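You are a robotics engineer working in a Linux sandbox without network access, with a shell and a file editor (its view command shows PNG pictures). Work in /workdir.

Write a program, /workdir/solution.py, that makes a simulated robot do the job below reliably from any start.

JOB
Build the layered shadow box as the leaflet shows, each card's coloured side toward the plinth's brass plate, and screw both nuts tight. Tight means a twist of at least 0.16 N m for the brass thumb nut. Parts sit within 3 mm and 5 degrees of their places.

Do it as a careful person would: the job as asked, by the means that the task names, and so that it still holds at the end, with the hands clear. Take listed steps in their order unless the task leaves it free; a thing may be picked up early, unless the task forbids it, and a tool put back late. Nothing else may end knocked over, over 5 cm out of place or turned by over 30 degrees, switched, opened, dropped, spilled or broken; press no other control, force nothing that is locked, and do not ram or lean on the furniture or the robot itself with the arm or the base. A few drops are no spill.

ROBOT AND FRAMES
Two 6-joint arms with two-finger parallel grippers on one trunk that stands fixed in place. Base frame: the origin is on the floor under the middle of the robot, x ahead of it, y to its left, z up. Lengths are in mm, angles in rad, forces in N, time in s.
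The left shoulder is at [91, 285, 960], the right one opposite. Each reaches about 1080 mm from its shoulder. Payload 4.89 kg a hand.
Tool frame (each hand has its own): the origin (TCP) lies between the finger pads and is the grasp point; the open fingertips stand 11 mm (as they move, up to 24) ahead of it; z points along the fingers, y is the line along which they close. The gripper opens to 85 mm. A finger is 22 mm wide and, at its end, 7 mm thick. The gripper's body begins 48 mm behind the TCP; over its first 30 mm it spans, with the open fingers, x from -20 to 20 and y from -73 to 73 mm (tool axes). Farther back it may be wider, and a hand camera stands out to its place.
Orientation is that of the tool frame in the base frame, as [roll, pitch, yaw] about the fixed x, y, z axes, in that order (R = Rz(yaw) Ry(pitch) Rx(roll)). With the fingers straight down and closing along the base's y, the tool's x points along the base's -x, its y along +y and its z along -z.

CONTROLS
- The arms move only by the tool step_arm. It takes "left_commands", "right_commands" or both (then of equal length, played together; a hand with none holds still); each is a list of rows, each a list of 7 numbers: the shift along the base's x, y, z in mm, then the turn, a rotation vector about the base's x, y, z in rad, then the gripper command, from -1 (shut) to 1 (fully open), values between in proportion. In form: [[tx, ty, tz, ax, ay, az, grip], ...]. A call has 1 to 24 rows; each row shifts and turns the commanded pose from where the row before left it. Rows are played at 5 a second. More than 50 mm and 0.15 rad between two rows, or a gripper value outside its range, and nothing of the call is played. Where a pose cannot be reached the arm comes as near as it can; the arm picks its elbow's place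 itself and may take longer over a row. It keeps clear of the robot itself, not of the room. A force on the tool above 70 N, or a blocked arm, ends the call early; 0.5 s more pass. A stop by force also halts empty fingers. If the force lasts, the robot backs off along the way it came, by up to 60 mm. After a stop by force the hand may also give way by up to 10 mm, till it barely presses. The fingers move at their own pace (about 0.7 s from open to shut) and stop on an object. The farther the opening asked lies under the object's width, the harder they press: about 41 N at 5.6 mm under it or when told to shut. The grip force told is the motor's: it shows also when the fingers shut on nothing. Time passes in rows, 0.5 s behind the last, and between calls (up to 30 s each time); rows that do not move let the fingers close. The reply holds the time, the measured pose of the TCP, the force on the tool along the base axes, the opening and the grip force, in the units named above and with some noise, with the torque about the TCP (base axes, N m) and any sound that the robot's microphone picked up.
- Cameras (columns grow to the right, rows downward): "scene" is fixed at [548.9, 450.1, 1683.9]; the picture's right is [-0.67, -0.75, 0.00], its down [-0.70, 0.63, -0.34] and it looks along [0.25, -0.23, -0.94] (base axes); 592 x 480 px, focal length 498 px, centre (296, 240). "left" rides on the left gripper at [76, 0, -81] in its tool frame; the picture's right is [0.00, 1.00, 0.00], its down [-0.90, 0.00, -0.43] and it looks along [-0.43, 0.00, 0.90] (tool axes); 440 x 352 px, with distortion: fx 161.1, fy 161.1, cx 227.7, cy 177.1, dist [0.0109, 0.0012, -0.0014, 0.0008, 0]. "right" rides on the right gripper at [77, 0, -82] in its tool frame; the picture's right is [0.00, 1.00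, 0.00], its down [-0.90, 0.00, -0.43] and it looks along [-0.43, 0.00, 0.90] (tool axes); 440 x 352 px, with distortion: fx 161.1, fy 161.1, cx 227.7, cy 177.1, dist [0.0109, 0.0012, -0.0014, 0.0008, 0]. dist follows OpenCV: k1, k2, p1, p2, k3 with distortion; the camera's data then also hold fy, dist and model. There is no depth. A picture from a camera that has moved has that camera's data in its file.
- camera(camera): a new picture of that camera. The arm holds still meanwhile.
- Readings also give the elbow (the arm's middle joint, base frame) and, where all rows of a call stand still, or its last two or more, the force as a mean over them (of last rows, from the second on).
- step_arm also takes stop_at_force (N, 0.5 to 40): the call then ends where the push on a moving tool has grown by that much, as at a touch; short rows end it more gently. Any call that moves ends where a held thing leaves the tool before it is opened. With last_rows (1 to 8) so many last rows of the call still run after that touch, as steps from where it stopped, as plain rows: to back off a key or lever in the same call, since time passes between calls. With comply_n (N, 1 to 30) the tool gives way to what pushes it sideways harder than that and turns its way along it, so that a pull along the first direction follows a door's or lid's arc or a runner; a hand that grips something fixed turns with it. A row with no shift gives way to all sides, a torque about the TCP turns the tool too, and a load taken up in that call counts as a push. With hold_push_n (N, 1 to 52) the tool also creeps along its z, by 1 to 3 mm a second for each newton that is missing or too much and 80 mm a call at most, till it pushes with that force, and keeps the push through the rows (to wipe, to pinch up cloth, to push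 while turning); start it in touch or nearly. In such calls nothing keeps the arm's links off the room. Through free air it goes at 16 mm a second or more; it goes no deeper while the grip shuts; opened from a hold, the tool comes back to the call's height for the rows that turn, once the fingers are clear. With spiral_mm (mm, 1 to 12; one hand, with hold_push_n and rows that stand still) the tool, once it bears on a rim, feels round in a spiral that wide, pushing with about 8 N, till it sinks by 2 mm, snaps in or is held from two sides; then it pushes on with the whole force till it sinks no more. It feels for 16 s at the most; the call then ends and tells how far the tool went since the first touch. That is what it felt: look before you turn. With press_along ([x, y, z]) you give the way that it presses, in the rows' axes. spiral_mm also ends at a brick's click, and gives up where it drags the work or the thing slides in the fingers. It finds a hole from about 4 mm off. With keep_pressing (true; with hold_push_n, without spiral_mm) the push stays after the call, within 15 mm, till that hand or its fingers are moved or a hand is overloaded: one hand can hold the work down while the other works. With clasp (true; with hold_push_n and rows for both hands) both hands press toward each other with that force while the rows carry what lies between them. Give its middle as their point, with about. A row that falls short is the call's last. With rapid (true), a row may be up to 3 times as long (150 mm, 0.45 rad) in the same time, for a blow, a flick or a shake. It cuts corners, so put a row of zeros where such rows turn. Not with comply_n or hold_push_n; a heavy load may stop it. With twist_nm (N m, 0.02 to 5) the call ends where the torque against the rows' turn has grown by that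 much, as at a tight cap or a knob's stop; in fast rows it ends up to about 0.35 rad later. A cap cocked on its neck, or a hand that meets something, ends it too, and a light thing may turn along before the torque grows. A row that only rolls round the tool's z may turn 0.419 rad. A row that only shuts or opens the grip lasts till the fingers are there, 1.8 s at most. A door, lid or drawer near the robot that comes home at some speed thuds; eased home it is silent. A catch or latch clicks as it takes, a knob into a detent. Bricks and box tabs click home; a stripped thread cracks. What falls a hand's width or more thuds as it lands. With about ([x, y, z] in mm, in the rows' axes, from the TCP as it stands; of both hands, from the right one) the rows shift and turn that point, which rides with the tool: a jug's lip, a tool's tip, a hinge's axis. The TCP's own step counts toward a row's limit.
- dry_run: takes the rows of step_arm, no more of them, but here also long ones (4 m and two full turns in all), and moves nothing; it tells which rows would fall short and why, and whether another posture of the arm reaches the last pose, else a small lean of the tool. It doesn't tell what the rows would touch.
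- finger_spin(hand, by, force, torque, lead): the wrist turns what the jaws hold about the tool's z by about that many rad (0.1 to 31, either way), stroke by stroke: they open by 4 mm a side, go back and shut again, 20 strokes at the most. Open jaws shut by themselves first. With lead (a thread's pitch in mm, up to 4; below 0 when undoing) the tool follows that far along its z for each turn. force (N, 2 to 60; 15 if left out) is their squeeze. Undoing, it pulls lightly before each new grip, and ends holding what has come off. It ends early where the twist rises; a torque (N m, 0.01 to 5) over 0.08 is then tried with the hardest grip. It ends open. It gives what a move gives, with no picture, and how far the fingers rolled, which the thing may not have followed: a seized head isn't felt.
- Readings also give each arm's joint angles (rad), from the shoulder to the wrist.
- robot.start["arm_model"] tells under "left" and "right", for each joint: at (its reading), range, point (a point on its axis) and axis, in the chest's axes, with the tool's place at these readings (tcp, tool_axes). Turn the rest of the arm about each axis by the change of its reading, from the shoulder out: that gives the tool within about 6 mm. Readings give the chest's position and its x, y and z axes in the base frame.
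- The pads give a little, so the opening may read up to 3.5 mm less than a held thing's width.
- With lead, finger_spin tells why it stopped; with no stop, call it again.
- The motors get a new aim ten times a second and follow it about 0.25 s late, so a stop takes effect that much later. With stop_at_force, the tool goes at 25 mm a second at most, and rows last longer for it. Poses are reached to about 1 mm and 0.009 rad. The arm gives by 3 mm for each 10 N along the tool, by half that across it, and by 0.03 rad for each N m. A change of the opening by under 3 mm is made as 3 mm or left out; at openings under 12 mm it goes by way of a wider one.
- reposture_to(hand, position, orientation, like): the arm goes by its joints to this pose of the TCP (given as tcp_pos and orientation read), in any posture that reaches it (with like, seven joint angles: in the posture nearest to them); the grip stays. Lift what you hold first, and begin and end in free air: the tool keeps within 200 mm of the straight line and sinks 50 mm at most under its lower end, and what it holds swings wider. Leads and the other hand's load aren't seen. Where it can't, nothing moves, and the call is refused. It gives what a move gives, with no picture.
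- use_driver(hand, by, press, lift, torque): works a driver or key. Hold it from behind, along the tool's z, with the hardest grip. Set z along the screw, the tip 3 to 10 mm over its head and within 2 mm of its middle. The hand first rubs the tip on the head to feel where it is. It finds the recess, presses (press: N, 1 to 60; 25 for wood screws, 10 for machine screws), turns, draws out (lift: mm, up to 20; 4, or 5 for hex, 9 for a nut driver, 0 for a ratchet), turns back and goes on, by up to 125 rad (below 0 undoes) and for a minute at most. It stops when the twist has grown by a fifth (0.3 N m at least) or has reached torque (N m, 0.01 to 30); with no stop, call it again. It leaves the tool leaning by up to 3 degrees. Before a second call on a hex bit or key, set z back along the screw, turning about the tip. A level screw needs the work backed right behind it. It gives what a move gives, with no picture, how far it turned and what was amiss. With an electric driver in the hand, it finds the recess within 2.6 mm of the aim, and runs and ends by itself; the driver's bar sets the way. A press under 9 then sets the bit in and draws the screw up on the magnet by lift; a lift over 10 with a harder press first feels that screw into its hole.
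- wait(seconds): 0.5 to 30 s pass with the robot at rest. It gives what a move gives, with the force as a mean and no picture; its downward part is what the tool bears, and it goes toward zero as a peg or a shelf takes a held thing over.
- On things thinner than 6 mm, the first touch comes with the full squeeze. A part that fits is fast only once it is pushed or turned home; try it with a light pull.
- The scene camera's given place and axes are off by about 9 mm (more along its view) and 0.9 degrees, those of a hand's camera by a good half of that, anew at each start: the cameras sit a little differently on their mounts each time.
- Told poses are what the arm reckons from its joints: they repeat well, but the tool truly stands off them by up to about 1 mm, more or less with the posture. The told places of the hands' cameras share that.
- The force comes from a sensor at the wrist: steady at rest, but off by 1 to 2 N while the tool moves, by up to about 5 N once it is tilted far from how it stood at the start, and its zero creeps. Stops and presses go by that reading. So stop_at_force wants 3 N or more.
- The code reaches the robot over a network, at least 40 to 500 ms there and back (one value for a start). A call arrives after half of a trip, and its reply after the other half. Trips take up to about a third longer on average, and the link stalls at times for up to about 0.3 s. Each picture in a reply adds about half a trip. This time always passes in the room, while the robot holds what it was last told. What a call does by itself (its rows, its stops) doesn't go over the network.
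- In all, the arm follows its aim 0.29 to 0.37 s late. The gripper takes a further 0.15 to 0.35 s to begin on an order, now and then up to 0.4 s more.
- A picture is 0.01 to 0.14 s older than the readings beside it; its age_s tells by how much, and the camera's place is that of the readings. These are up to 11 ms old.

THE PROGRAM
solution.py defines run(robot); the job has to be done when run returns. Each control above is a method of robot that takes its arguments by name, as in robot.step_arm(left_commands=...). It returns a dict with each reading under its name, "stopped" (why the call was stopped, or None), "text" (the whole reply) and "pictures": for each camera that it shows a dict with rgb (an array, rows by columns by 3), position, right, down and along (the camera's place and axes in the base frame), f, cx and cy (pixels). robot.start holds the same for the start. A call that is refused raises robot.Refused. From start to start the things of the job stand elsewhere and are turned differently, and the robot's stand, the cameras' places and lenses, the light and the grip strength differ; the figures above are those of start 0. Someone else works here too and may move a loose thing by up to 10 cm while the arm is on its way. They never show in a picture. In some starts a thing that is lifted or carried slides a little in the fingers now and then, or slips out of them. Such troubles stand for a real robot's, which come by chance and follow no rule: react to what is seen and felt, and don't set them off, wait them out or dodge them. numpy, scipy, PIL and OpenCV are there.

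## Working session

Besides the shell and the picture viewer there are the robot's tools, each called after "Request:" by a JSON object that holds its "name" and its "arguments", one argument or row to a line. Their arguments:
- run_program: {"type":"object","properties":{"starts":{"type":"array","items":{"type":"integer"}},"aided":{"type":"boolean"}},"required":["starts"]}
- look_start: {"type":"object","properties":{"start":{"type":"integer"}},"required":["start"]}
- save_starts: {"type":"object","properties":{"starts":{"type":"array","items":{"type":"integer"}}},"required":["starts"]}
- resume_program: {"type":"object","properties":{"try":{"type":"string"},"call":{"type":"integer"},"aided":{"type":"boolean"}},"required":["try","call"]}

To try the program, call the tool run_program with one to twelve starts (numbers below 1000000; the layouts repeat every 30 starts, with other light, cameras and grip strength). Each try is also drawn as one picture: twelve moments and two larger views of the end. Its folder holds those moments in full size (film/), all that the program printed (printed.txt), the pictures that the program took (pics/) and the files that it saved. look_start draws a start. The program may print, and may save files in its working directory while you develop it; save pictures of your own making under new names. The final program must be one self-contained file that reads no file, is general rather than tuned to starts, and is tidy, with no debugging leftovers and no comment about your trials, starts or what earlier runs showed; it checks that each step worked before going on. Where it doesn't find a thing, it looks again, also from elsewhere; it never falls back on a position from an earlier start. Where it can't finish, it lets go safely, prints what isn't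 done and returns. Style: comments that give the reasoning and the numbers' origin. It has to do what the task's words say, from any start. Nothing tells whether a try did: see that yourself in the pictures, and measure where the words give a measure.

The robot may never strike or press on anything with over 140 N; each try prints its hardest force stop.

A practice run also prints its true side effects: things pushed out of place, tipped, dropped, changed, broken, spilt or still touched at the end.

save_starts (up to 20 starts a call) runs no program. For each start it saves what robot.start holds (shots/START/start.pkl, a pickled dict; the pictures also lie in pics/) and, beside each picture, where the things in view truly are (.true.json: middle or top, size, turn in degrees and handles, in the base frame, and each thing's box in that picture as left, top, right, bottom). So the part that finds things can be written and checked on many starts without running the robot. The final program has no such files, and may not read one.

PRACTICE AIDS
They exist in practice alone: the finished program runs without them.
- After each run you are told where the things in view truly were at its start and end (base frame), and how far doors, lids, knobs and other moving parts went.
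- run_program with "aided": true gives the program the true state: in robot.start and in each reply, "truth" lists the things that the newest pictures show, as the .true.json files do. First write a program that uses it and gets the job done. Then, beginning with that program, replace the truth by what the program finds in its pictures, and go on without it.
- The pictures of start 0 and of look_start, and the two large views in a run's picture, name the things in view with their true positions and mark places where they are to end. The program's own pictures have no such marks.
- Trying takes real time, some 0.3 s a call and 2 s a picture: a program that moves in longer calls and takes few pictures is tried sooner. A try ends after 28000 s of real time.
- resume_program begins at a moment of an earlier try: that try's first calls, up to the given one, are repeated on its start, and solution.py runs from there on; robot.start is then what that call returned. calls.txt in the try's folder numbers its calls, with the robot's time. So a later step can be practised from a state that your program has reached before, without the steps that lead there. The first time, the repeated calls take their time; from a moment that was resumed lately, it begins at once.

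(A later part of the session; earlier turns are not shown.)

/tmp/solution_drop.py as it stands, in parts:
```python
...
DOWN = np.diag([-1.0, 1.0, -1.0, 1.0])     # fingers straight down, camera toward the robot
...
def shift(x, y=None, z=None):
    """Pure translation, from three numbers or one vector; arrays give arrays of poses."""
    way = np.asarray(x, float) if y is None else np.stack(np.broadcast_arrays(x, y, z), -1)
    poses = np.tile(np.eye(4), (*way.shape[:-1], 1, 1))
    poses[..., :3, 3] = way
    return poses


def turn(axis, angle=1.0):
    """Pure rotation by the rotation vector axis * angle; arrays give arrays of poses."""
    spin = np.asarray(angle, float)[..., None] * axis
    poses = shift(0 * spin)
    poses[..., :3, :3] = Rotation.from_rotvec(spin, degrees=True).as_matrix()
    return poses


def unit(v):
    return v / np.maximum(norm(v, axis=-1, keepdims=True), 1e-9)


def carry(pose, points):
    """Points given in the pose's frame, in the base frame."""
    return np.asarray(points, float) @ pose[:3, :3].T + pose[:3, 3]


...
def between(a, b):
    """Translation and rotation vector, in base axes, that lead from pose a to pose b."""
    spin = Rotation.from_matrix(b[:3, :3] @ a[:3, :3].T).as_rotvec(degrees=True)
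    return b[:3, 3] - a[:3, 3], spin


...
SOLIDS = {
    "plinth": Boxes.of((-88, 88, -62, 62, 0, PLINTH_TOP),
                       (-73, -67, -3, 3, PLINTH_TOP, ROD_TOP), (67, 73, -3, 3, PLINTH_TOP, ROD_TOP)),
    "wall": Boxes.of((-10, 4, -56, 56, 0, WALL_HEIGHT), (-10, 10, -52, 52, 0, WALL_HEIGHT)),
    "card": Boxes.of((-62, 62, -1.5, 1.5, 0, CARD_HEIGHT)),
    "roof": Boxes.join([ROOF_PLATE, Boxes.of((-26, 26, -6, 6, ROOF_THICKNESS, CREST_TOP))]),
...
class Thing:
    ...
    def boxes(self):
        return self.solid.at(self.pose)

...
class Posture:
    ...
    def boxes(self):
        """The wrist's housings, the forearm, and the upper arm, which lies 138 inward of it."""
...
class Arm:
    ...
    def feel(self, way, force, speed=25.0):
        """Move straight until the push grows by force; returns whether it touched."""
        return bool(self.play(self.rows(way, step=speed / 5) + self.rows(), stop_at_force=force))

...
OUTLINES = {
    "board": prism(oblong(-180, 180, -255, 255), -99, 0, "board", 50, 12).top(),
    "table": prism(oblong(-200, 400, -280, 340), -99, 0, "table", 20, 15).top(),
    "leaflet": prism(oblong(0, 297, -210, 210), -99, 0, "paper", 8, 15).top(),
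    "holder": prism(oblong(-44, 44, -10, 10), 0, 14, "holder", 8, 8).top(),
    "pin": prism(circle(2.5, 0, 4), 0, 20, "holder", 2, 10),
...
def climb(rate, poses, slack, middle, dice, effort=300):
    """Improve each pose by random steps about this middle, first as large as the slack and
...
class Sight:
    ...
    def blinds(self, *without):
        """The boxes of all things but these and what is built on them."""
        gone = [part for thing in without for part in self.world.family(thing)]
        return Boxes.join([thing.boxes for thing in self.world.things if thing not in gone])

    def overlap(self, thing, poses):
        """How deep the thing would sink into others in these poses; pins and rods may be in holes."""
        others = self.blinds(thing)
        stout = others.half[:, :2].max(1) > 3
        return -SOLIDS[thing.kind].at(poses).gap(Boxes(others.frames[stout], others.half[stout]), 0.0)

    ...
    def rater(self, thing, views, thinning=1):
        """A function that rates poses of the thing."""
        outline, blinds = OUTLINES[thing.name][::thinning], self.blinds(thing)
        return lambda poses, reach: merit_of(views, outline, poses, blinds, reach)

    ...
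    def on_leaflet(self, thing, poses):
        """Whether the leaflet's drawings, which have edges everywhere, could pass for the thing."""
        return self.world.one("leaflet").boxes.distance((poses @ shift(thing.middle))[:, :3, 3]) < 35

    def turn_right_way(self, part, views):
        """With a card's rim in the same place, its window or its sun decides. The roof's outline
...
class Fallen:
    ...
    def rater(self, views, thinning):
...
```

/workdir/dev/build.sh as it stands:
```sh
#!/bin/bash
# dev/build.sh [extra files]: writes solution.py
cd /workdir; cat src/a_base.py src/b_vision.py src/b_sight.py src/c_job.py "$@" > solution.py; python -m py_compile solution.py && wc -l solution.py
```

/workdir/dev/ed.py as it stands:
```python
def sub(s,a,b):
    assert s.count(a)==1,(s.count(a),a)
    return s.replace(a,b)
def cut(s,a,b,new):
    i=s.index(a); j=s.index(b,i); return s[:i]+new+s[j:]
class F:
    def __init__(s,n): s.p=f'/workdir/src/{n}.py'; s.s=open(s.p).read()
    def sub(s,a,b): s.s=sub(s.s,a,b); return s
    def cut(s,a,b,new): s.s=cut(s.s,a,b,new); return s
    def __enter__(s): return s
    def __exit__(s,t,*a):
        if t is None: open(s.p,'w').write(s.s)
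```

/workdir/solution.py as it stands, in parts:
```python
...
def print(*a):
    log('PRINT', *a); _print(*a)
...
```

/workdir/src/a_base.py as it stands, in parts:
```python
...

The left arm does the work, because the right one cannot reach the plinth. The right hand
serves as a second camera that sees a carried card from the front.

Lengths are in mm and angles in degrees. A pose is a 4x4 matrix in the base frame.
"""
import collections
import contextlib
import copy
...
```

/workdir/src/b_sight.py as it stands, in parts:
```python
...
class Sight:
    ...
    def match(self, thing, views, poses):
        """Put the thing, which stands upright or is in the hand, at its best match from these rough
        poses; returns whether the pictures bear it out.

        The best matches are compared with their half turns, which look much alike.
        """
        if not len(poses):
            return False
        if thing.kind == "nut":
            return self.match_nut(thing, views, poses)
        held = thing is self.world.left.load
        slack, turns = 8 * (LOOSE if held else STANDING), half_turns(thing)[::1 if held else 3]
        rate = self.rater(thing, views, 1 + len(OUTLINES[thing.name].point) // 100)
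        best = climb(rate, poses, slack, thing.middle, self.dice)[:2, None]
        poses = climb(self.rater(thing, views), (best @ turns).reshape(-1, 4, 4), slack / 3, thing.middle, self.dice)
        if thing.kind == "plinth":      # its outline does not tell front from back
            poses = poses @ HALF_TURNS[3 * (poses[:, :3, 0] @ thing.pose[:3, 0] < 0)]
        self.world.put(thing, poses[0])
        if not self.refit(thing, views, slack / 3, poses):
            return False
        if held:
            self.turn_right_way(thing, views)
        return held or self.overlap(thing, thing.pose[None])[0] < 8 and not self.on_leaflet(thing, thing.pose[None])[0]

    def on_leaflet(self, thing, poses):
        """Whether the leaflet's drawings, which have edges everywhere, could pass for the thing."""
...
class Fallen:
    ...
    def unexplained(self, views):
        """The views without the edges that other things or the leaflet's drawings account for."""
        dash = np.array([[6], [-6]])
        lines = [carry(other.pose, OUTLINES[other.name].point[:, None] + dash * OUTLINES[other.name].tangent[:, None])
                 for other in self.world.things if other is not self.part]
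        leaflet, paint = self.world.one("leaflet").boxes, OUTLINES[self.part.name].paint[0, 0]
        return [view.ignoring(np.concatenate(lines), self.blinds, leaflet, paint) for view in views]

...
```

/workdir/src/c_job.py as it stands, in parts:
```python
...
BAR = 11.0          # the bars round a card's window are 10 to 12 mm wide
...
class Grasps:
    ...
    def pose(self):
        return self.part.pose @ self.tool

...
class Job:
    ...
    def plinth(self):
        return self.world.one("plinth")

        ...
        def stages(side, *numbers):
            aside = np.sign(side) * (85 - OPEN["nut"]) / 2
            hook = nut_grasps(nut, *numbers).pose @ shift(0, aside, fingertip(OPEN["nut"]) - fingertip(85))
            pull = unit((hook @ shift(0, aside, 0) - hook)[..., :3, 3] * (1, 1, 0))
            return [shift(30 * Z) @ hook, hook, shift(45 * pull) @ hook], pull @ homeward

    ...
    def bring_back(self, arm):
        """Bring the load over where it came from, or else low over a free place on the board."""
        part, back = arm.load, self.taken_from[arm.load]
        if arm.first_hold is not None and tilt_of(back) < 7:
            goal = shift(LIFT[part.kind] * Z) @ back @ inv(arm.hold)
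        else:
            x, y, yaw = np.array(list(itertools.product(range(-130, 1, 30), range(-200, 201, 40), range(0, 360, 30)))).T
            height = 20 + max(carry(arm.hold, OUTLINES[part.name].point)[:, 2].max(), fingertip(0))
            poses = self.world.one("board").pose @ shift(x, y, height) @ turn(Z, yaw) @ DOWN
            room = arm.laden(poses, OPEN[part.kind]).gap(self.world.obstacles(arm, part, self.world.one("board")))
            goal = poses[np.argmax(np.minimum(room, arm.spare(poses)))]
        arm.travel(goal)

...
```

```bash
cd /workdir; cat src/b_vision.py
```

```text
# ------------------------------------------------------------------------------- how things look

# Colours as they show when lit from above, as shares of the cream board's colour.
PAINTS = {
    "board": (1.0, 1.0, 1.0), "table": (0.72, 0.57, 0.45), "holder": (0.84, 0.70, 0.57),
    "wall": (1.04, 0.96, 0.85), "walnut": (0.50, 0.40, 0.35), "brass": (0.79, 0.63, 0.29),
    "steel": (0.78, 0.81, 0.90), "paper": (1.05, 1.07, 1.13), "card's back": (0.87, 0.89, 0.94),
    "yellow card": (1.18, 1.09, 0.80), "pink card": (1.02, 0.68, 0.88),
    "purple card": (0.57, 0.45, 0.84), "blue card": (0.36, 0.57, 1.0),
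    "green card": (0.29, 0.55, 0.43), "black card": (0.32, 0.34, 0.38),
    "clear pane": (0.86, 0.94, 1.02), "sun": (1.2, 0.68, 0.33),
}
SIDE_LIGHT = np.array([0.64, 0.62, 0.585])      # what an upright face gets: less, and warmer


def lit(paint, up):
    """How the paint shows on a face whose normal has this upward part."""
    return paint * (SIDE_LIGHT + up * (1 - SIDE_LIGHT))


def likeness(colours, expected):
    """From 0 to 1, how well colours pass for the expected ones; hue counts more than brightness."""
    light = np.maximum((colours * expected).sum(-1) / (expected * expected).sum(-1), 0.01)
    hue = norm(colours - light[..., None] * expected, axis=-1) / (0.015 + 0.03 * colours.mean(-1))
    return 1 / (1 + hue ** 4 / 4 + (2 * np.log(light)) ** 4)


class Outline:
    """Points along a thing's edges, each with the two faces that meet there.

    point and tangent are (n, 3). normal and span are (n, 2, 3): for each face, the way out of
    it and the way across it. paint is (n, 2, 3): the thing's colour, and that of its +y side.
    """

    def __init__(self, *arrays):
        self.arrays = arrays
        self.point, self.tangent, self.normal, self.span, self.paint = arrays

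    def __getitem__(self, index):
        return Outline(*(array[index] for array in self.arrays))

    def __add__(self, other):
        return Outline(*map(np.concatenate, zip(self.arrays, other.arrays)))

    def top(self):
        return self[self.point[:, 2] == self.point[:, 2].max()]


def prism(corners, bottom, top, paint, rim, step=5.0, hole=False):
    """Outline of an upright prism on corners given anticlockwise; its ends are rim wide."""
    corners = np.c_[corners, np.zeros(len(corners))][::-1 if hole else 1]
    sides = np.roll(corners, -1, 0) - corners
    outward = np.cross(unit(sides), Z)
    rows = []

    def line(start, way, normals, spans):
        count = max(1, round(norm(way) / step))
        rows.extend((start + (k + 0.5) / count * way, unit(way), normals, spans, [PAINTS[paint]] * 2)
                    for k in range(count))

    for k, (corner, side, out) in enumerate(zip(corners, sides, outward)):
        for level, up in ((top, Z), (bottom, -Z)):
            line(corner + level * Z, side, (up, out), (-rim * out, (bottom - top) * up))
        if np.cross(sides[k - 1], side)[2] > 0:
            line(corner + bottom * Z, (top - bottom) * Z, (outward[k - 1], out), (-sides[k - 1], side))
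    return Outline(*map(np.array, zip(*rows)))


def oblong(x0, x1, y0, y1):
    return [(x0, y0), (x1, y0), (x1, y1), (x0, y1)]


def circle(radius, x=0.0, count=8):
    angles = np.arange(count) * 2 * np.pi / count
    return np.c_[x + radius * np.cos(angles), radius * np.sin(angles)]


def wall_outline():
    """Of the grooves, only their flared mouths in the top are seen from all sides."""
    teeth = [(x, y + aside) for y in GROOVE_PITCH * np.arange(-3, 4)
             for x, aside in ((10, -4.4), (4, -4.4), (4, 4.4), (10, 4.4))]
    back = [(10, 52), (4, 52), (4, 56), (-10, 56), (-10, -56), (4, -56), (4, -52), (10, -52)]
    comb = prism(back + teeth, 0, WALL_HEIGHT, "wall", 14)
    block = prism(back, 0, WALL_HEIGHT, "wall", 14, 7)
    bore = prism(circle(3.5, -3), 0, WALL_HEIGHT, "wall", 7, hole=True)
    return block[block.point[:, 2] < WALL_HEIGHT] + comb.top() + bore.top()


def card_outline(name):
    """The rim and the front are coloured; the bars around a window are 10 mm wide."""
    card = prism(oblong(-62, 62, 0, CARD_HEIGHT), -1.5, 1.5, name, 10)
    if name in SKYLINES:
        card += prism(SKYLINES[name] + [(52, WINDOW_TOP), (-52, WINDOW_TOP)], -1.5, 1.5, name, 10, 8, hole=True)
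    if name == "yellow card":       # only its painted sun tells top from bottom
        sun = prism(circle(11, 30, 12) + (0, 71), 0, 1.5, "sun", 11).top()
        sun.normal[:, 1], sun.span[:, 1] = sun.normal[:, 0], sun.span[:, 0]
        card += sun
    if name != "clear pane":
        card.paint[:, 1] = PAINTS["card's back"]
    upright = turn(X, 90)[:3, :3].round()
    return Outline(*(array @ upright.T for array in card.arrays[:4]), card.paint)


OUTLINES = {
    "board": prism(oblong(-180, 180, -255, 255), -99, 0, "board", 50, 12).top(),
    "table": prism(oblong(-200, 400, -280, 340), -99, 0, "table", 20, 15).top(),
    "leaflet": prism(oblong(0, 297, -210, 210), -99, 0, "paper", 8, 15).top(),
    "holder": prism(oblong(-44, 44, -10, 10), 0, 14, "holder", 8, 8).top(),
    "pin": prism(circle(2.5, 0, 4), 0, 20, "holder", 2, 10),
    "plinth": (prism(oblong(-88, 88, -62, 62), 0, PLINTH_TOP, "walnut", 50)
               + prism(circle(2.5, -ROD_X, 4), PLINTH_TOP, ROD_TOP, "steel", 2, 20)
               + prism(circle(2.5, ROD_X, 4), PLINTH_TOP, ROD_TOP, "steel", 2, 20)),
    "wall": wall_outline(),
    "roof": (prism(oblong(-88, 88, -62, 62), 0, ROOF_THICKNESS, "walnut", 14)
             + prism(oblong(-50, 50, 9, 48), 0, ROOF_THICKNESS, "walnut", 14, hole=True)
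             + prism(oblong(-50, 50, -48, -9), 0, ROOF_THICKNESS, "walnut", 14, hole=True)),
    "nut": prism(circle(12), NUT_COLLAR, NUT_HEIGHT, "brass", 9),
    **{name: card_outline(name) for name in LAYERS},
}


# ------------------------------------------------------------------------------- pictures


class Camera:
    """What all pictures of one camera share: how it truly sits, and its colour cast."""

    def __init__(self):
        self.pose = np.eye(4)       # in the frame of the camera as it is told
        self.white = np.array([0.68, 0.65, 0.58])       # the board's colour in its pictures


# Points on edges in a picture: the index of the pose, the place in the camera's frame, how many
# pixels a step along each camera axis moves the point inward across its edge, how many pixels
# wide the face inside is, and that face's colour.
Edges = collections.namedtuple("Edges", "pose seen pull width colour")


class View:
    """One picture, freed of lens distortion, with the boxes of what the arms put in its way."""

    def __init__(self, picture, camera, blinds):
        self.camera, self.blinds = camera, blinds
        self.known = self.depth = None      # the last boxes asked about, and depths found for them
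        self.told = frame(picture["position"], picture["along"], picture["right"])
        self.focal, self.middle = picture["f"], np.array([picture["cx"], picture["cy"]])
        self.size = np.array(picture["rgb"].shape[1::-1])
        lens, ideal = (np.array([[self.focal, 0, picture["cx"]], [0, fy, picture["cy"]], [0, 0, 1]])
                       for fy in (picture["fy"], self.focal))
        maps = cv2.initUndistortRectifyMap(lens, np.array(picture["dist"], float), None, ideal,
                                           tuple(self.size), cv2.CV_32FC1)
        # Blur spreads light, so edges stay in place only once the picture's gamma is undone.
        light = (picture["rgb"].astype(np.float32) / 255) ** 2.2
        self.light = cv2.remap(light, *maps, cv2.INTER_CUBIC).clip(0, 1)
        self.smooth = cv2.GaussianBlur(self.light ** (1 / 2.2), (0, 0), 0.6)
        self.heeded = np.ones(self.size[::-1], np.uint8)

    def ignoring(self, lines, blinds, backdrop, paint):
        """The same picture, but blind along those lines that are in sight, and blind before
        the backdrop except around this paint."""
        view, pixels = copy.copy(self), np.indices(self.size).T.reshape(-1, 2)
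        clear = np.isinf(backdrop.hit(self.pose[:3, 3], self.rays(pixels))).reshape(self.heeded.shape)
        painted = np.max([likeness(self.smooth / self.camera.white, lit(paint, up)) for up in (0.2, 0.9)], axis=0)
        view.heeded = np.uint8(clear) | cv2.dilate(np.uint8(painted > 0.6), np.ones((5, 5)))
        seen = carry(inv(self.pose), lines)
        ends = self.project(seen[self.shows(seen.mean(1), blinds)])
        cv2.polylines(view.heeded, list(np.rint(ends).astype(np.int32)), False, 0, 3)
        return view

    @property
    def pose(self):
        return self.told @ self.camera.pose

    def project(self, seen):
        """Pixels of points given in the camera's frame."""
        return self.middle + self.focal * seen[..., :2] / np.maximum(seen[..., 2:], 1.0)

    def rays(self, pixels):
        """The ways, in the base frame and 1 mm deep, in which these pixels look."""
        return np.c_[(pixels - self.middle) / self.focal, np.ones(len(pixels))] @ self.pose[:3, :3].T

    def colours(self, pixels):
        pixels = np.clip(np.rint(pixels).astype(int), 0, self.size - 1)
        return self.smooth[pixels[..., 1], pixels[..., 0]] / self.camera.white

    def shows(self, seen, blinds):
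        """Which of these points are in the picture and behind none of the boxes."""
        pixels = self.project(seen)
        inside = (seen[:, 2] > 25) & ((pixels > 15) & (pixels < self.size - 15)).all(1)
        if blinds is not self.known:
            self.known, self.depth = blinds, np.zeros(self.size.prod())
        cells = (np.rint(pixels[inside] / 1.5) @ (1, self.size[0])).astype(int)
        new = np.unique(cells[self.depth[cells] == 0])
        rays = self.rays(1.5 * np.c_[new % self.size[0], new // self.size[0]])
        boxes = Boxes.join([self.blinds, blinds])
        boxes.half += 1.0
        self.depth[new] = boxes.hit(self.pose[:3, 3], rays)
        columns, rows = np.rint(pixels[inside]).astype(int).T
        inside[inside] = (self.depth[cells] > seen[inside, 2] - 7) & (self.heeded[rows, columns] > 0)
        return inside

    def edges(self, outline, poses, blinds):
        """The outline's points that make clear edges in this picture, for an array of poses."""
        rel = inv(self.pose) @ poses
        sight = outline.point - inv(rel)[:, None, :3, 3]
        facing = np.einsum("nki,hni->hnk", outline.normal, sight) < 0
        pose, point = np.nonzero(facing.any(2))
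        sight, facing, spin = sight[pose, point], facing[pose, point], rel[pose, :3, :3]
        plane = np.cross(sight, outline.tangent[point])
        seen, pull = (np.einsum("pij,pj->pi", spin, v) for v in (sight, plane))
        scale = self.focal / np.maximum(seen[:, 2:] * norm(pull[:, :2], axis=1, keepdims=True), 1e-6)
        wide = np.einsum("pki,pi->pk", outline.span[point], plane * scale)
        # An edge must not point at the camera, and a crease is blurred into the next edge
        # unless both its faces are some pixels wide.
        good = norm(plane, axis=1) > 0.25 * norm(sight, axis=1)
        good &= ~facing.all(1) | (abs(wide).min(1) > 3.5)
        good[good] = self.shows(seen[good], blinds)
        pose, point, seen, pull, wide, facing = (a[good] for a in (pose, point, seen, pull * scale, wide, facing))
        # The colour is judged on the wider face; past a narrow one lies the hidden one's opposite.
        face = np.arange(len(pose)), np.argmax(np.minimum(abs(wide), 4) + 0.1 * facing, axis=1)
        normal = outline.normal[point][face] * np.where(facing[face], 1, -1)[:, None]
        up = (normal * poses[pose, 2, :3]).sum(1, keepdims=True).clip(0, 1)
        # Colour is blurred more than brightness, so a face under 4 pixels wide looks greyer.
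        wide, paint = wide[face][:, None], outline.paint[point, (normal[:, 1] > 0.5).astype(int)]
        paint += (paint.mean(1, keepdims=True) - paint) * np.clip(0.5 - abs(wide) / 8, 0, 0.35)
        return Edges(pose, seen, pull * np.sign(wide), abs(wide[:, 0]), lit(paint, up))

    def beside(self, edges, reach):
        """The colours up to reach pixels inside, and that far outside, each edge."""
        pixels, inward = self.project(edges.seen), unit(edges.pull[:, :2])
        return (self.colours(pixels + np.minimum(edges.width / 2, reach)[:, None] * inward),
                self.colours(pixels - reach * inward))

    def offsets(self, edges, reach):
        """How many pixels inward of each point the picture's edge lies, and from 0 to 1 how
        clear that edge is. Of the edges within reach, one with the right colour inside wins."""
        steps = np.arange(-reach - 1, reach + 1.1, 0.5)
        inward = unit(edges.pull[:, None, :2])
        line = self.project(edges.seen)[:, None] + steps[:, None] * inward
        profile = sum(cv2.remap(self.light, (line + k * inward[..., ::-1] * (1, -1)).astype(np.float32),
                                None, cv2.INTER_CUBIC) for k in (-1, 0, 1)) / 3
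        slope = norm(profile[:, 2:] - profile[:, :-2], axis=2)
        before, here, after = slope[:, :-2], slope[:, 1:-1], slope[:, 2:]
        places = steps[2:-2] + 0.25 * (before - after) / np.minimum(before + after - 2 * here, -1e-9)
        contrast = np.where((here >= before) & (here >= after), here, 0.0)
        contrast /= np.sqrt(profile[:, 2:-2].mean(2).clip(0.01))    # grain makes about 0.03
        inside = self.colours(line[:, 2:-2] + np.minimum(edges.width / 2, 2)[:, None, None] * inward)
        match = 0.2 + 0.8 * likeness(inside, edges.colour[:, None])
        best = np.argmax(np.sqrt(contrast) * match * np.exp(-0.5 * (steps[2:-2] / reach) ** 2), axis=1)
        best = np.arange(len(best)), best
        return places[best].clip(-reach - 1, reach + 1), match[best] * (contrast[best] / 0.15 - 0.2).clip(0, 1)

    def strokes(self, paint, place):
        """The ends, in pixels, of straight edges that have this paint on their right. Those
        that are long and near the place are preferred."""
        detector = cv2.createLineSegmentDetector(quant=1.0)
        red, green, blue = np.moveaxis(self.smooth / self.camera.white, 2, 0)
        found = [detector.detect(np.uint8(np.clip(200 * image, 0, 255)))[0]
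                 for image in (green, blue, 0.6 + 2 * (red - green), 0.6 + 2 * (blue - green))]
        ends = np.vstack([np.zeros((0, 1, 4))] + [some for some in found if some is not None]).reshape(-1, 2, 2)
        ends = np.vstack([ends, ends[:, ::-1]])
        way = ends[:, 1] - ends[:, 0]
        beside = self.colours(ends[:, :1] + np.array([[0.25], [0.5], [0.75]]) * way[:, None]
                              + 2.5 * unit(way)[:, None, ::-1] * (-1, 1))
        match = np.max([likeness(beside, lit(paint, up)) for up in (0.2, 0.9)], axis=0).mean(1)
        aside = norm(np.cross(unit(self.rays(ends.mean(1))), place - self.pose[:3, 3]), axis=1)
        merit = match ** 2 * norm(way, axis=1).clip(0, 40)
        best = np.argsort(-merit / (1 + (aside / 120) ** 2))
        return ends[best[merit[best] > 4][:120]]

    def oblongs(self, ends, width, height):
        """Poses of the middle of an oblong of this size, with its -y side toward the camera,
        for each three of these strokes that may bound it.

        The first and the third edge are parallel, so they run along the line that their planes
        of sight share. The second is square to that, and its known length gives the distance.
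        """
        start, end = (unit(self.rays(ends[:, k])) for k in (0, 1))
        plane = unit(np.cross(start, end))
        corner = np.cross(plane[:, None], plane)
        square, corner = norm(corner, axis=2), unit(corner)
        gaps = norm(corner - end[:, None], axis=2), norm(corner - start, axis=2)
        length = norm(end - start, axis=1)
        follows = ((square > 0.3) & (np.maximum(*gaps) < 0.25)
                   & (gaps[0] + 0.6 * length[:, None] < norm(corner - start[:, None], axis=2))
                   & (gaps[1] + 0.6 * length < norm(corner - end, axis=2)))
        a, b, c = np.nonzero(follows[:, :, None] & follows)
        p, q = corner[a, b], corner[b, c]
        inward = unit(np.cross(plane[a], plane[c]))
        inward *= np.sign((inward * plane[b]).sum(1, keepdims=True))
        along = unit(np.cross(inward, plane[b]))
        along *= np.sign((np.cross(p, along) * plane[b]).sum(1, keepdims=True))
        far = (np.cross(along, q) * plane[b]).sum(1, keepdims=True) / norm(np.cross(p, q), axis=1, keepdims=True)
        away = np.cross(along, inward)
        away *= np.sign((away * p).sum(1, keepdims=True))
        poses = []
        for base, side, x in ((width, height, along), (height, width, inward)):
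            poses.append(shift(self.pose[:3, 3] - base * far * p + (base * along + side * inward) / 2))
            poses[-1][:, :3, :3] = np.stack([x, away, np.cross(x, away)], 2)
        return np.concatenate(poses)


# ------------------------------------------------------------------------------- matching


def evidence(views, outline, poses, blinds, reach=2.0):
    """For each pose, the sum of what speaks for it, and the number of points in sight.

    A point counts 1 if the colour inside it is right and differs from that outside it.
    """
    total, count = np.zeros((2, len(poses)))
    for view in views:
        edges = view.edges(outline, poses, blinds)
        inside, outside = view.beside(edges, reach)
        match = likeness(inside, edges.colour)
        edge = np.clip(norm(inside - outside, axis=1) / 0.15, 0, 1)
        total += np.bincount(edges.pose, 0.15 * match + 0.1 * edge + 0.75 * match * edge, len(poses))
        count += np.bincount(edges.pose, minlength=len(poses))
    return total, count


def merit_of(views, outline, poses, blinds, reach=2.0):
    """Evidence beyond what chance gives, so that more points in sight are no gain as such."""
    total, count = evidence(views, outline, poses, blinds, reach)
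    return total - 0.25 * count


def nudge(twist):
    """Poses for shifts along, and turns about, a frame's own axes."""
    return shift(twist[..., :3]) @ turn(twist[..., 3:])


def climb(rate, poses, slack, middle, dice, effort=300):
    """Improve each pose by random steps about this middle, first as large as the slack and
    then ever smaller, while rate(poses, reach) looks ever more closely. Best first."""
    for size in (1.0, 0.8, 0.6, 0.45, 0.3, 0.2, 0.15, 0.1):
        twists = size * dice.normal(size=(len(poses), max(24, effort // len(poses)), 6)) * slack
        twists *= dice.random(twists.shape) < 0.6
        twists[:, 0] = 0
        steps = nudge(twists.reshape(-1, 6)).reshape(len(poses), -1, 4, 4)
        tries = poses[:, None] @ shift(middle) @ steps @ shift(-middle)
        merit = rate(tries.reshape(-1, 4, 4), 2 + 0.3 * size * max(slack[:3])).reshape(len(poses), -1)
        poses = tries[np.arange(len(poses)), merit.argmax(1)]
    return poses[np.argsort(-merit.max(1))]


def lever(points, pull):
    """How far small shifts and turns of a frame move points in it across their edges."""
    return np.hstack([pull, np.radians(np.cross(points, pull))])


def fit(views, things, loose, scenery, reaches=(3, 2, 1.5, 1.5)):
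    """Move cameras and things until the things' edges lie on the pictures' edges.

    loose maps each tuple of cameras or things that may move as one to its slack: how far it is
    likely to be off along and about the first one's axes. scenery is all that may be in the
    way. Each round of weighted least squares looks for edges within its reach, in pixels.
    """
    slack = np.concatenate([np.array(amounts, float) for amounts in loose.values()])
    begun = {member: member.pose for group in loose for member in group}
    state = np.zeros(len(slack))
    for reach in reaches:
        parts = []
        for view, thing in itertools.product(views, things):
            blinds = Boxes.join([other.boxes for other in scenery if other is not thing])
            edges = view.edges(OUTLINES[thing.name], thing.pose[None], blinds)
            seen, pull = edges.seen, edges.pull
            rows = np.zeros((len(seen), len(loose), 6))
            for k, group in enumerate(loose):
                if view.camera in group:
                    rows[:, k] = -lever(seen, pull)
                elif thing in group:
                    back = inv(group[0].pose) @ view.pose
                    rows[:, k] = lever(carry(back, seen), pull @ back[:3, :3].T)
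            if len(seen):
                parts.append((rows.reshape(len(seen), -1) * slack, *view.offsets(edges, reach)))
        if not parts:
            return
        matrix, offsets, clearness = map(np.concatenate, zip(*parts))
        step = np.zeros(len(state))
        for _ in range(6):
            miss = (offsets - matrix @ step) / (0.25 * reach)
            weight = clearness / (1 + miss ** 2)
            normal = matrix.T @ (weight[:, None] * matrix) + np.eye(len(state))
            step = np.linalg.solve(normal, matrix.T @ (weight * offsets) - state)
        state += step
        for member, pose in begun.items():
            member.pose = pose
        for group, twist in zip(loose, (state * slack).reshape(-1, 6)):
            move = begun[group[0]] @ nudge(twist) @ inv(begun[group[0]])
            for member in group:
                member.pose = move @ member.pose


# ------------------------------------------------------------------------------- brass


def brass_shares(view):
    """For each pixel, from 0 to 1, how much of it shows brass.

    Green exceeds blue by 0.37 of their sum in brass and by 0.13 in the table. At a patch's
    blurred rim, the green that the background does not explain is compared with that inside.
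    """
    def near(values, where, reach):
        total, count = (cv2.GaussianBlur(np.float32(a), (0, 0), reach) for a in (values * where, where))
        return (total + 1e-6) / (count + 1e-6)

    _, green, blue = np.moveaxis(view.smooth / view.camera.white, 2, 0)
    core = np.uint8(green - blue > 0.24 * (green + blue) + 0.015)
    core = cv2.morphologyEx(core, cv2.MORPH_OPEN, np.ones((3, 3)))      # dark seams look yellow too
    rim = cv2.dilate(core, np.ones((5, 5))) > 0
    green, blue = green ** 2.2, blue ** 2.2
    excess = green - blue * np.clip(near(green, ~rim, 3) / near(blue, ~rim, 3), 0.8, 2)
    return rim * np.clip(excess / near(excess, core, 1.5), 0, 1)


class Brass:
    """The pixels around a place, to be compared with how a nut would fill them.

    Shiny brass shows no steady edges, but it is yellower than the board and the table, and
    the nut's hole is dark. Pixels that have something yellow behind them do not count.
    """

    def __init__(self, views, place, blinds, yellow):
        grid = np.array(list(itertools.product(np.arange(-25, 25.1, 1.25), repeat=2)))
        grid = grid[norm(grid, axis=1) <= 25]
        parts = []
        for view in views:
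            eye, seen = view.pose[:3, 3], carry(inv(view.pose), place)
            scale = view.focal / max(seen[2], 25.0)
            pixels = view.project(seen) + scale * grid
            rays = unit(view.rays(pixels))
            depth = Boxes.join([view.blinds, blinds]).hit(eye, rays)
            good = ((pixels > 8) & (pixels < view.size - 8)).all(1) & (seen[2] > 25)
            good &= (depth > norm(seen) - 20) & (yellow.hit(eye, rays) > depth + 5)
            brass, green = (cv2.remap(np.float32(image), np.float32(pixels[None]), None, cv2.INTER_LINEAR)[0]
                            for image in (brass_shares(view), view.smooth[..., 1]))
            brass = np.clip(5 * (brass - 0.5), -1, 1)
            usual = np.median(green[good & (brass > 0)]) if (good & (brass > 0)).any() else 0.01
            dark = np.clip((0.75 - green / usual) / 0.3, 0, 1)
            weight = np.full(len(grid), min(1.25 * scale, 1.0) ** 2)
            parts.append(np.c_[np.tile(eye - place, (len(grid), 1)), rays, depth, brass, dark, weight][good])
        self.place, table = place, np.vstack(parts).astype(np.float32)
        self.eyes, self.rays = table[:, :3], table[:, 3:6]
        self.depth, self.brass, self.dark, self.weight = table[:, 6:].T

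    def fill(self, poses):
        """For each pose, which pixels show the nut, and which of them its hole."""
        axis, foot = (a.astype(np.float32) for a in (poses[:, :3, 2], poses[:, :3, 3] - self.place))
        level = axis @ self.eyes.T - (axis * foot).sum(1, keepdims=True)
        rise = axis @ self.rays.T + 1e-6
        # The squared distance of a ray's point from the nut's axis is a t^2 + 2 b t + c.
        a = np.maximum(1 - rise ** 2, 1e-6)
        b = (self.eyes * self.rays).sum(1) - foot @ self.rays.T - level * rise
        c = (self.eyes ** 2).sum(1) - 2 * foot @ self.eyes.T + (foot ** 2).sum(1, keepdims=True) - level ** 2
        ends = [(height - level) / rise for height in (0, NUT_COLLAR, NUT_HEIGHT)]
        filled = False
        for radius, low, high in ((6, *ends[:2]), (12, *ends[1:])):
            root = np.sqrt(np.maximum(b * b - a * (c - radius ** 2), 0))
            enter = np.maximum((-b - root) / a, np.minimum(low, high))
            filled |= (enter < np.minimum((root - b) / a, np.maximum(low, high))) & (enter < self.depth + 1)
        near = np.minimum(ends[0], ends[2])
        return filled, filled & ((a * near + 2 * b) * near + c < 3 ** 2)

    def rate(self, poses, _=None):
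        filled, hole = self.fill(poses)
        return filled @ (self.weight * self.brass) + hole @ (self.weight * (4 * self.dark - 1 - self.brass))

    def support(self, pose):
        """The share, of all pixels that are brass or should be, of those that are both."""
        filled, brass = self.fill(pose[None])[0][0], self.brass > 0
        return self.weight[filled & brass].sum() / max(self.weight[filled | brass].sum(), 40)


class Ground:
    """The heights around a place, millimetre by millimetre, for resting a nut on them."""

    SKIN = np.vstack([np.c_[circle(radius, count=20), np.full(20, height)] for radius, height in (
        (6, 0), (9, NUT_COLLAR), (12, NUT_COLLAR), (12, NUT_HEAD), (12, NUT_HEIGHT), (7, NUT_HEIGHT))])

    def __init__(self, place, blinds):
        above = place + np.c_[np.indices((81, 81)).reshape(2, -1).T - 40, np.full(81 * 81, 200)]
        self.place = place
        height = 200 - blinds.hit(above, 0 * above - Z).clip(0, 500).reshape(81, 81)
        self.height = cv2.erode(height, np.ones((3, 3)))        # edges are known to a millimetre only

    def lift(self, poses):
        """How far the nut has to rise from each pose to just touch the ground."""
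        points = self.SKIN @ poses[:, :3, :3].transpose(0, 2, 1) + (poses[:, None, :3, 3] - self.place)
        index = np.clip(np.rint(points[..., :2]).astype(int) + 40, 0, 80)
        return (self.height[index[..., 0], index[..., 1]] - points[..., 2]).max(1)

    def rest(self, poses):
        return shift(0, 0, self.lift(poses)) @ poses

    def wobble(self, poses):
        """From 0 to 1, how readily the nut would sink by tipping about its centre of mass."""
        tips = shift(9.2 * Z) @ turn(np.array([X, Y, -X, -Y]), 5) @ shift(-9.2 * Z)
        sink = self.lift(poses) - np.min([self.lift(poses @ tip) for tip in tips], axis=0)
        return np.clip(sink / 0.3 - 0.3, 0, 1)


class Bed:
    """What lies around a place on the table, in 4 mm cells, for resting a flat part on it."""

    SHAPE = np.array([125, 125, 70])

    def __init__(self, kind, place, blinds):
        slab, (width, thickness, height) = SLABS[kind]
        faces = list(itertools.product(np.linspace(-width, width, 10) / 2, {0} if thickness < 5 else (
            -thickness / 2, thickness / 2), np.linspace(-height, height, 9) / 2))
        corners = np.array(list(itertools.product((-1, 1), repeat=3)))
        self.skin = np.vstack([carry(slab, faces), *map(carry, SOLIDS[kind].frames, corners * SOLIDS[kind].half[:, None])])
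        self.corner = place - (250, 250, 18)
        cells = self.corner + 4.0 * np.indices(self.SHAPE).reshape(3, -1).T
        self.room = blinds.distance(cells).reshape(self.SHAPE)
        above = cells[::self.SHAPE[2]] + 400 * Z
        self.height = (above[:, 2] - blinds.hit(above, 0 * above - Z).clip(0, 500)).reshape(self.SHAPE[:2])

    def cells(self, poses):
        points = self.skin @ poses[:, :3, :3].transpose(0, 2, 1) + poses[:, None, :3, 3]
        return points, np.clip(np.rint((points - self.corner) / 4).astype(int), 0, self.SHAPE - 1).T

    def rest(self, poses):
        """The poses raised or lowered to where the part would come down from above."""
        points, (x, y, _) = self.cells(poses)
        return shift(0, 0, (self.height[x, y].T - points[..., 2]).max(1)) @ poses

    def overhang(self, poses, play):
        """How far the part's middle lies beyond all places where it comes this near to something."""
        points, cells = self.cells(poses)
        touching = self.room[tuple(cells)].T < play
        spokes = (points - points[:, :-8].mean(1, keepdims=True))[..., :2] @ circle(1.0).T
        return -np.where(touching[..., None], spokes, -100).max(1).min(1)
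```

```bash
cd /workdir; dev/build.sh; cp solution.py /tmp/final.py; python - <<'E'
import ast,re,collections
src=open('/tmp/final.py').read(); t=ast.parse(src)
words=collections.Counter(re.findall(r'[A-Za-z_]\w*',src))
for n in ast.walk(t):
    if isinstance(n,(ast.FunctionDef,ast.ClassDef)) and words[n.name]<2: print('def',n.name)
    if isinstance(n,ast.Name) and isinstance(n.ctx,ast.Store) and words[n.id]<2: print('name',n.id,n.lineno)
    if isinstance(n,ast.Attribute) and isinstance(n.ctx,ast.Store) and words[n.attr]<2: print('attr',n.attr)
    if isinstance(n,ast.FunctionDef):
        loads={m.id for m in ast.walk(n) if isinstance(m,ast.Name) and isinstance(m.ctx,ast.Load)}
        st={m.id for m in ast.walk(n) if isinstance(m,ast.Name) and isinstance(m.ctx,ast.Store)}|{a.arg for a in n.args.args}
        u=st-loads-{'_','self'}
        if u: print('unused in',n.name,n.lineno,u)
L=src.split('\n'); print(collections.Counter(len(l)//5*5 for l in L if len(l)>99))
E
python -m pyflakes /tmp/final.py 2>&1 | head; cat /tmp/o0 /tmp/o1 | cut -c1-200
```

```text
2761 solution.py
def __add__
Counter({100: 78, 105: 43, 110: 28, 115: 8, 120: 3})
python3.13: No module named pyflakes
```

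```bash
cd /workdir; awk 'length>116{print FILENAME": "FNR": "$0}' src/*.py; cat > /tmp/e.py <<'E'
exec(open('/workdir/dev/ed.py').read())
with F('a_base') as f:
    f.sub('''The left arm does the work, because the right one cannot reach the plinth. The right hand
serves as a second camera that sees a carried card from the front.
''','''The left arm does the work, because the right one cannot reach the plinth. The right hand
serves as a second camera that sees a carried card from the front. It also holds a part that
has been picked up after a fall, so that the left hand can take it by its top again.

All things are found by matching their outlines to the hand cameras' pictures. Each is looked
at again before it is taken, over its place, and after it is let go.
''')
with F('b_vision') as f:
    f.sub('''        self.skin = np.vstack([carry(slab, faces), *map(carry, SOLIDS[kind].frames, corners * SOLIDS[kind].half[:, None])])
''','''        solid = SOLIDS[kind]
        self.skin = np.vstack([carry(slab, faces), *map(carry, solid.frames, corners * solid.half[:, None])])
''')
with F('c_job') as f:
    f.sub('''            x, y, yaw = np.array(list(itertools.product(range(-130, 1, 30), range(-200, 201, 40), range(0, 360, 30)))).T
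''','''            x, y, yaw = np.array(list(itertools.product(
                range(-130, 1, 30), range(-200, 201, 40), range(0, 360, 30)))).T
''')
E
python /tmp/e.py; cat /tmp/o0 /tmp/o1 | cut -c1-200
```

```text
src/b_sight.py: 198:         poses = climb(self.rater(thing, views), (best @ turns).reshape(-1, 4, 4), slack / 3, thing.middle, self.dice)
src/b_sight.py: 206:         return held or self.overlap(thing, thing.pose[None])[0] < 8 and not self.on_leaflet(thing, thing.pose[None])[0]
src/b_sight.py: 669:         lines = [carry(other.pose, OUTLINES[other.name].point[:, None] + dash * OUTLINES[other.name].tangent[:, None])
src/b_vision.py: 515:         self.skin = np.vstack([carry(slab, faces), *map(carry, SOLIDS[kind].frames, corners * SOLIDS[kind].half[:, None])])
src/c_job.py: 151:     rim = slab @ turn(Y, 90 * edge) @ shift(offset * (along - 8), 0, out) @ turn(Y, lean) @ turn(Z, 180 * side) @ DOWN
src/c_job.py: 358:         if arm.feel(way + 3 * (grasp.width == BAR) * unit(way), 6) and between(arm.pose, grasp.pose)[0] @ unit(way) > 2:
src/c_job.py: 547:         things, taking = self.sight.blinds(part), [taker.boxes(stage[best], grasps.opening) for stage in stages[taker]]
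src/c_job.py: 921:             x, y, yaw = np.array(list(itertools.product(range(-130, 1, 30), range(-200, 201, 40), range(0, 360, 30)))).T
```

```bash
cd /workdir; cat > /tmp/e.py <<'E'
exec(open('/workdir/dev/ed.py').read())
with F('b_sight') as f:
    f.sub('''        poses = climb(self.rater(thing, views), (best @ turns).reshape(-1, 4, 4), slack / 3, thing.middle, self.dice)
''','''        poses = (best @ turns).reshape(-1, 4, 4)
        poses = climb(self.rater(thing, views), poses, slack / 3, thing.middle, self.dice)
''')
    f.sub('''            self.turn_right_way(thing, views)
        return held or self.overlap(thing, thing.pose[None])[0] < 8 and not self.on_leaflet(thing, thing.pose[None])[0]
''','''            self.turn_right_way(thing, views)
            return True
        return self.overlap(thing, thing.pose[None])[0] < 8 and not self.on_leaflet(thing, thing.pose[None])[0]
''')
    f.sub('''        dash = np.array([[6], [-6]])
        lines = [carry(other.pose, OUTLINES[other.name].point[:, None] + dash * OUTLINES[other.name].tangent[:, None])
                 for other in self.world.things if other is not self.part]
''','''        dash = np.array([[6], [-6]])
        others = [(other.pose, OUTLINES[other.name]) for other in self.world.things if other is not self.part]
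        lines = [carry(pose, outline.point[:, None] + dash * outline.tangent[:, None]) for pose, outline in others]
''')
with F('c_job') as f:
    f.sub('''    rim = slab @ turn(Y, 90 * edge) @ shift(offset * (along - 8), 0, out) @ turn(Y, lean) @ turn(Z, 180 * side) @ DOWN
''','''    rim = (slab @ turn(Y, 90 * edge) @ shift(offset * (along - 8), 0, out)
           @ turn(Y, lean) @ turn(Z, 180 * side) @ DOWN)
''')
    f.sub('''        if arm.feel(way + 3 * (grasp.width == BAR) * unit(way), 6) and between(arm.pose, grasp.pose)[0] @ unit(way) > 2:
''','''        touched = arm.feel(way + 3 * (grasp.width == BAR) * unit(way), 6)
        if touched and between(arm.pose, grasp.pose)[0] @ unit(way) > 2:
''')
    f.sub('''        things, taking = self.sight.blinds(part), [taker.boxes(stage[best], grasps.opening) for stage in stages[taker]]
''','''        things = self.sight.blinds(part)
        taking = [taker.boxes(stage[best], grasps.opening) for stage in stages[taker]]
''')
E
python /tmp/e.py; sleep 420; cat /tmp/mockall.out; cat /tmp/o0 /tmp/o1 | cut -c1-200
```

```text
== start 15 |   !! t=86.1 wall expected [855. 188. 769.] is |   !! t=86.1 wall expected [855. 322. 769.] is   at nut [670. 255. 749.] 0 10   at nut [670. 255. 749.] 0 11 | OK | sim 715.6 calls 206 cpu
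== start 16 |   !! t=86.7 wall expected [855. 238. 769.] is |   !! t=86.7 wall expected [855. 372. 769.] is   at nut [670. 305. 749.] 0 10 | OK | sim 691.0 calls 196 cpu 25.3
== start 17 |   !! t=85.7 wall expected [853. 192. 769.] is |   !! t=85.7 wall expected [853. 326. 769.] is   at nut [688. 239. 749.] 0 10 | OK | sim 703.8 calls 198 cpu 35.2
== start 18   at plinth [860. 255. 749.] 0 1 |   !! t=111.4 plinth expected [860. 255. 749.] is |   !! t=111.4 wall expected [860. 322. 769.] is |   !! t=111.4 wall expected [860. 188. 769.] is   at n
== start 19 |   !! t=87.3 wall expected [855. 288. 769.] is |   !! t=87.3 wall expected [855. 422. 769.] is   at nut [670. 355. 749.] 0 11 | OK | sim 679.6 calls 194 cpu 19.5
== start 20 |   !! t=86.5 wall expected [855. 188. 769.] is |   !! t=86.5 wall expected [855. 322. 769.] is   at nut [670. 255. 749.] 0 10   at nut [670. 255. 749.] 0 11 | OK | sim 712.5 calls 205 cpu
== start 21 |   !! t=86.3 wall expected [855. 188. 769.] is |   !! t=86.3 wall expected [855. 322. 769.] is   at nut [670. 255. 749.] 0 10 | OK | sim 691.8 calls 196 cpu 26.1
== start 22 |   !! t=86.1 wall expected [855. 188. 769.] is |   !! t=86.1 wall expected [855. 322. 769.] is   at nut [670. 255. 749.] 0 10   at nut [670. 255. 749.] 0 11 | OK | sim 712.6 calls 206 cpu
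== start 23 |   !! t=86.1 wall expected [855. 188. 769.] is |   !! t=86.1 wall expected [855. 322. 769.] is   at nut [670. 255. 749.] 0 10   at nut [670. 255. 749.] 0 11 | OK | sim 714.8 calls 206 cpu
== start 24 |   !! t=86.5 wall expected [855. 188. 769.] is |   !! t=86.5 wall expected [855. 322. 769.] is   at nut [670. 255. 749.] 0 10   at nut [670. 255. 749.] 0 11 | OK | sim 711.5 calls 205 cpu
== start 25 |   !! t=86.1 wall expected [855. 188. 769.] is |   !! t=86.1 wall expected [855. 322. 769.] is   at nut [670. 255. 749.] 0 10   at nut [670. 255. 749.] 0 11 | OK | sim 713.4 calls 206 cpu
== start 26 |   !! t=85.9 wall expected [855. 188. 769.] is |   !! t=85.9 wall expected [855. 322. 769.] is   at nut [670. 255. 749.] 0 11 | OK | sim 690.4 calls 196 cpu 29.5
== start 27   at plinth [870. 305. 749.] 0 1 |   !! t=98.8 plinth expected [870. 305. 749.] is |   !! t=98.8 wall expected [870. 238. 769.] is |   !! t=98.8 wall expected [870. 372. 769.] is   at nut 
== start 28   at nut [650. 395. 749.] 0 0 |   !! t=106.2 wall expected [855. 188. 769.] is |   !! t=106.2 wall expected [855. 322. 769.] is |   !! t=106.2 nut expected [650. 395. 749.] is   at nut [67
== start 29 |   !! t=85.9 wall expected [855. 188. 769.] is |   !! t=85.9 wall expected [855. 322. 769.] is   at nut [670. 255. 749.] 0 10 | OK | sim 689.6 calls 196 cpu 28.3
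```

```bash
cd /workdir; sleep 100; cat /tmp/mockall.out; grep -c "" /tmp/o0; dev/build.sh dev/spy.py; rm -rf /tmp/src_030; cp -r src /tmp/src_030
```

```text
30
15
2876 solution.py
```

```bash
cd /workdir; cat /tmp/mockall.out; cat src/a_base.py src/b_vision.py src/b_sight.py src/c_job.py dev/spy.py | cmp - solution.py && echo "spy build in place"; ls runs | tail -3
```

```text
30
spy build in place
027_start387
028_start387
029_start387
```

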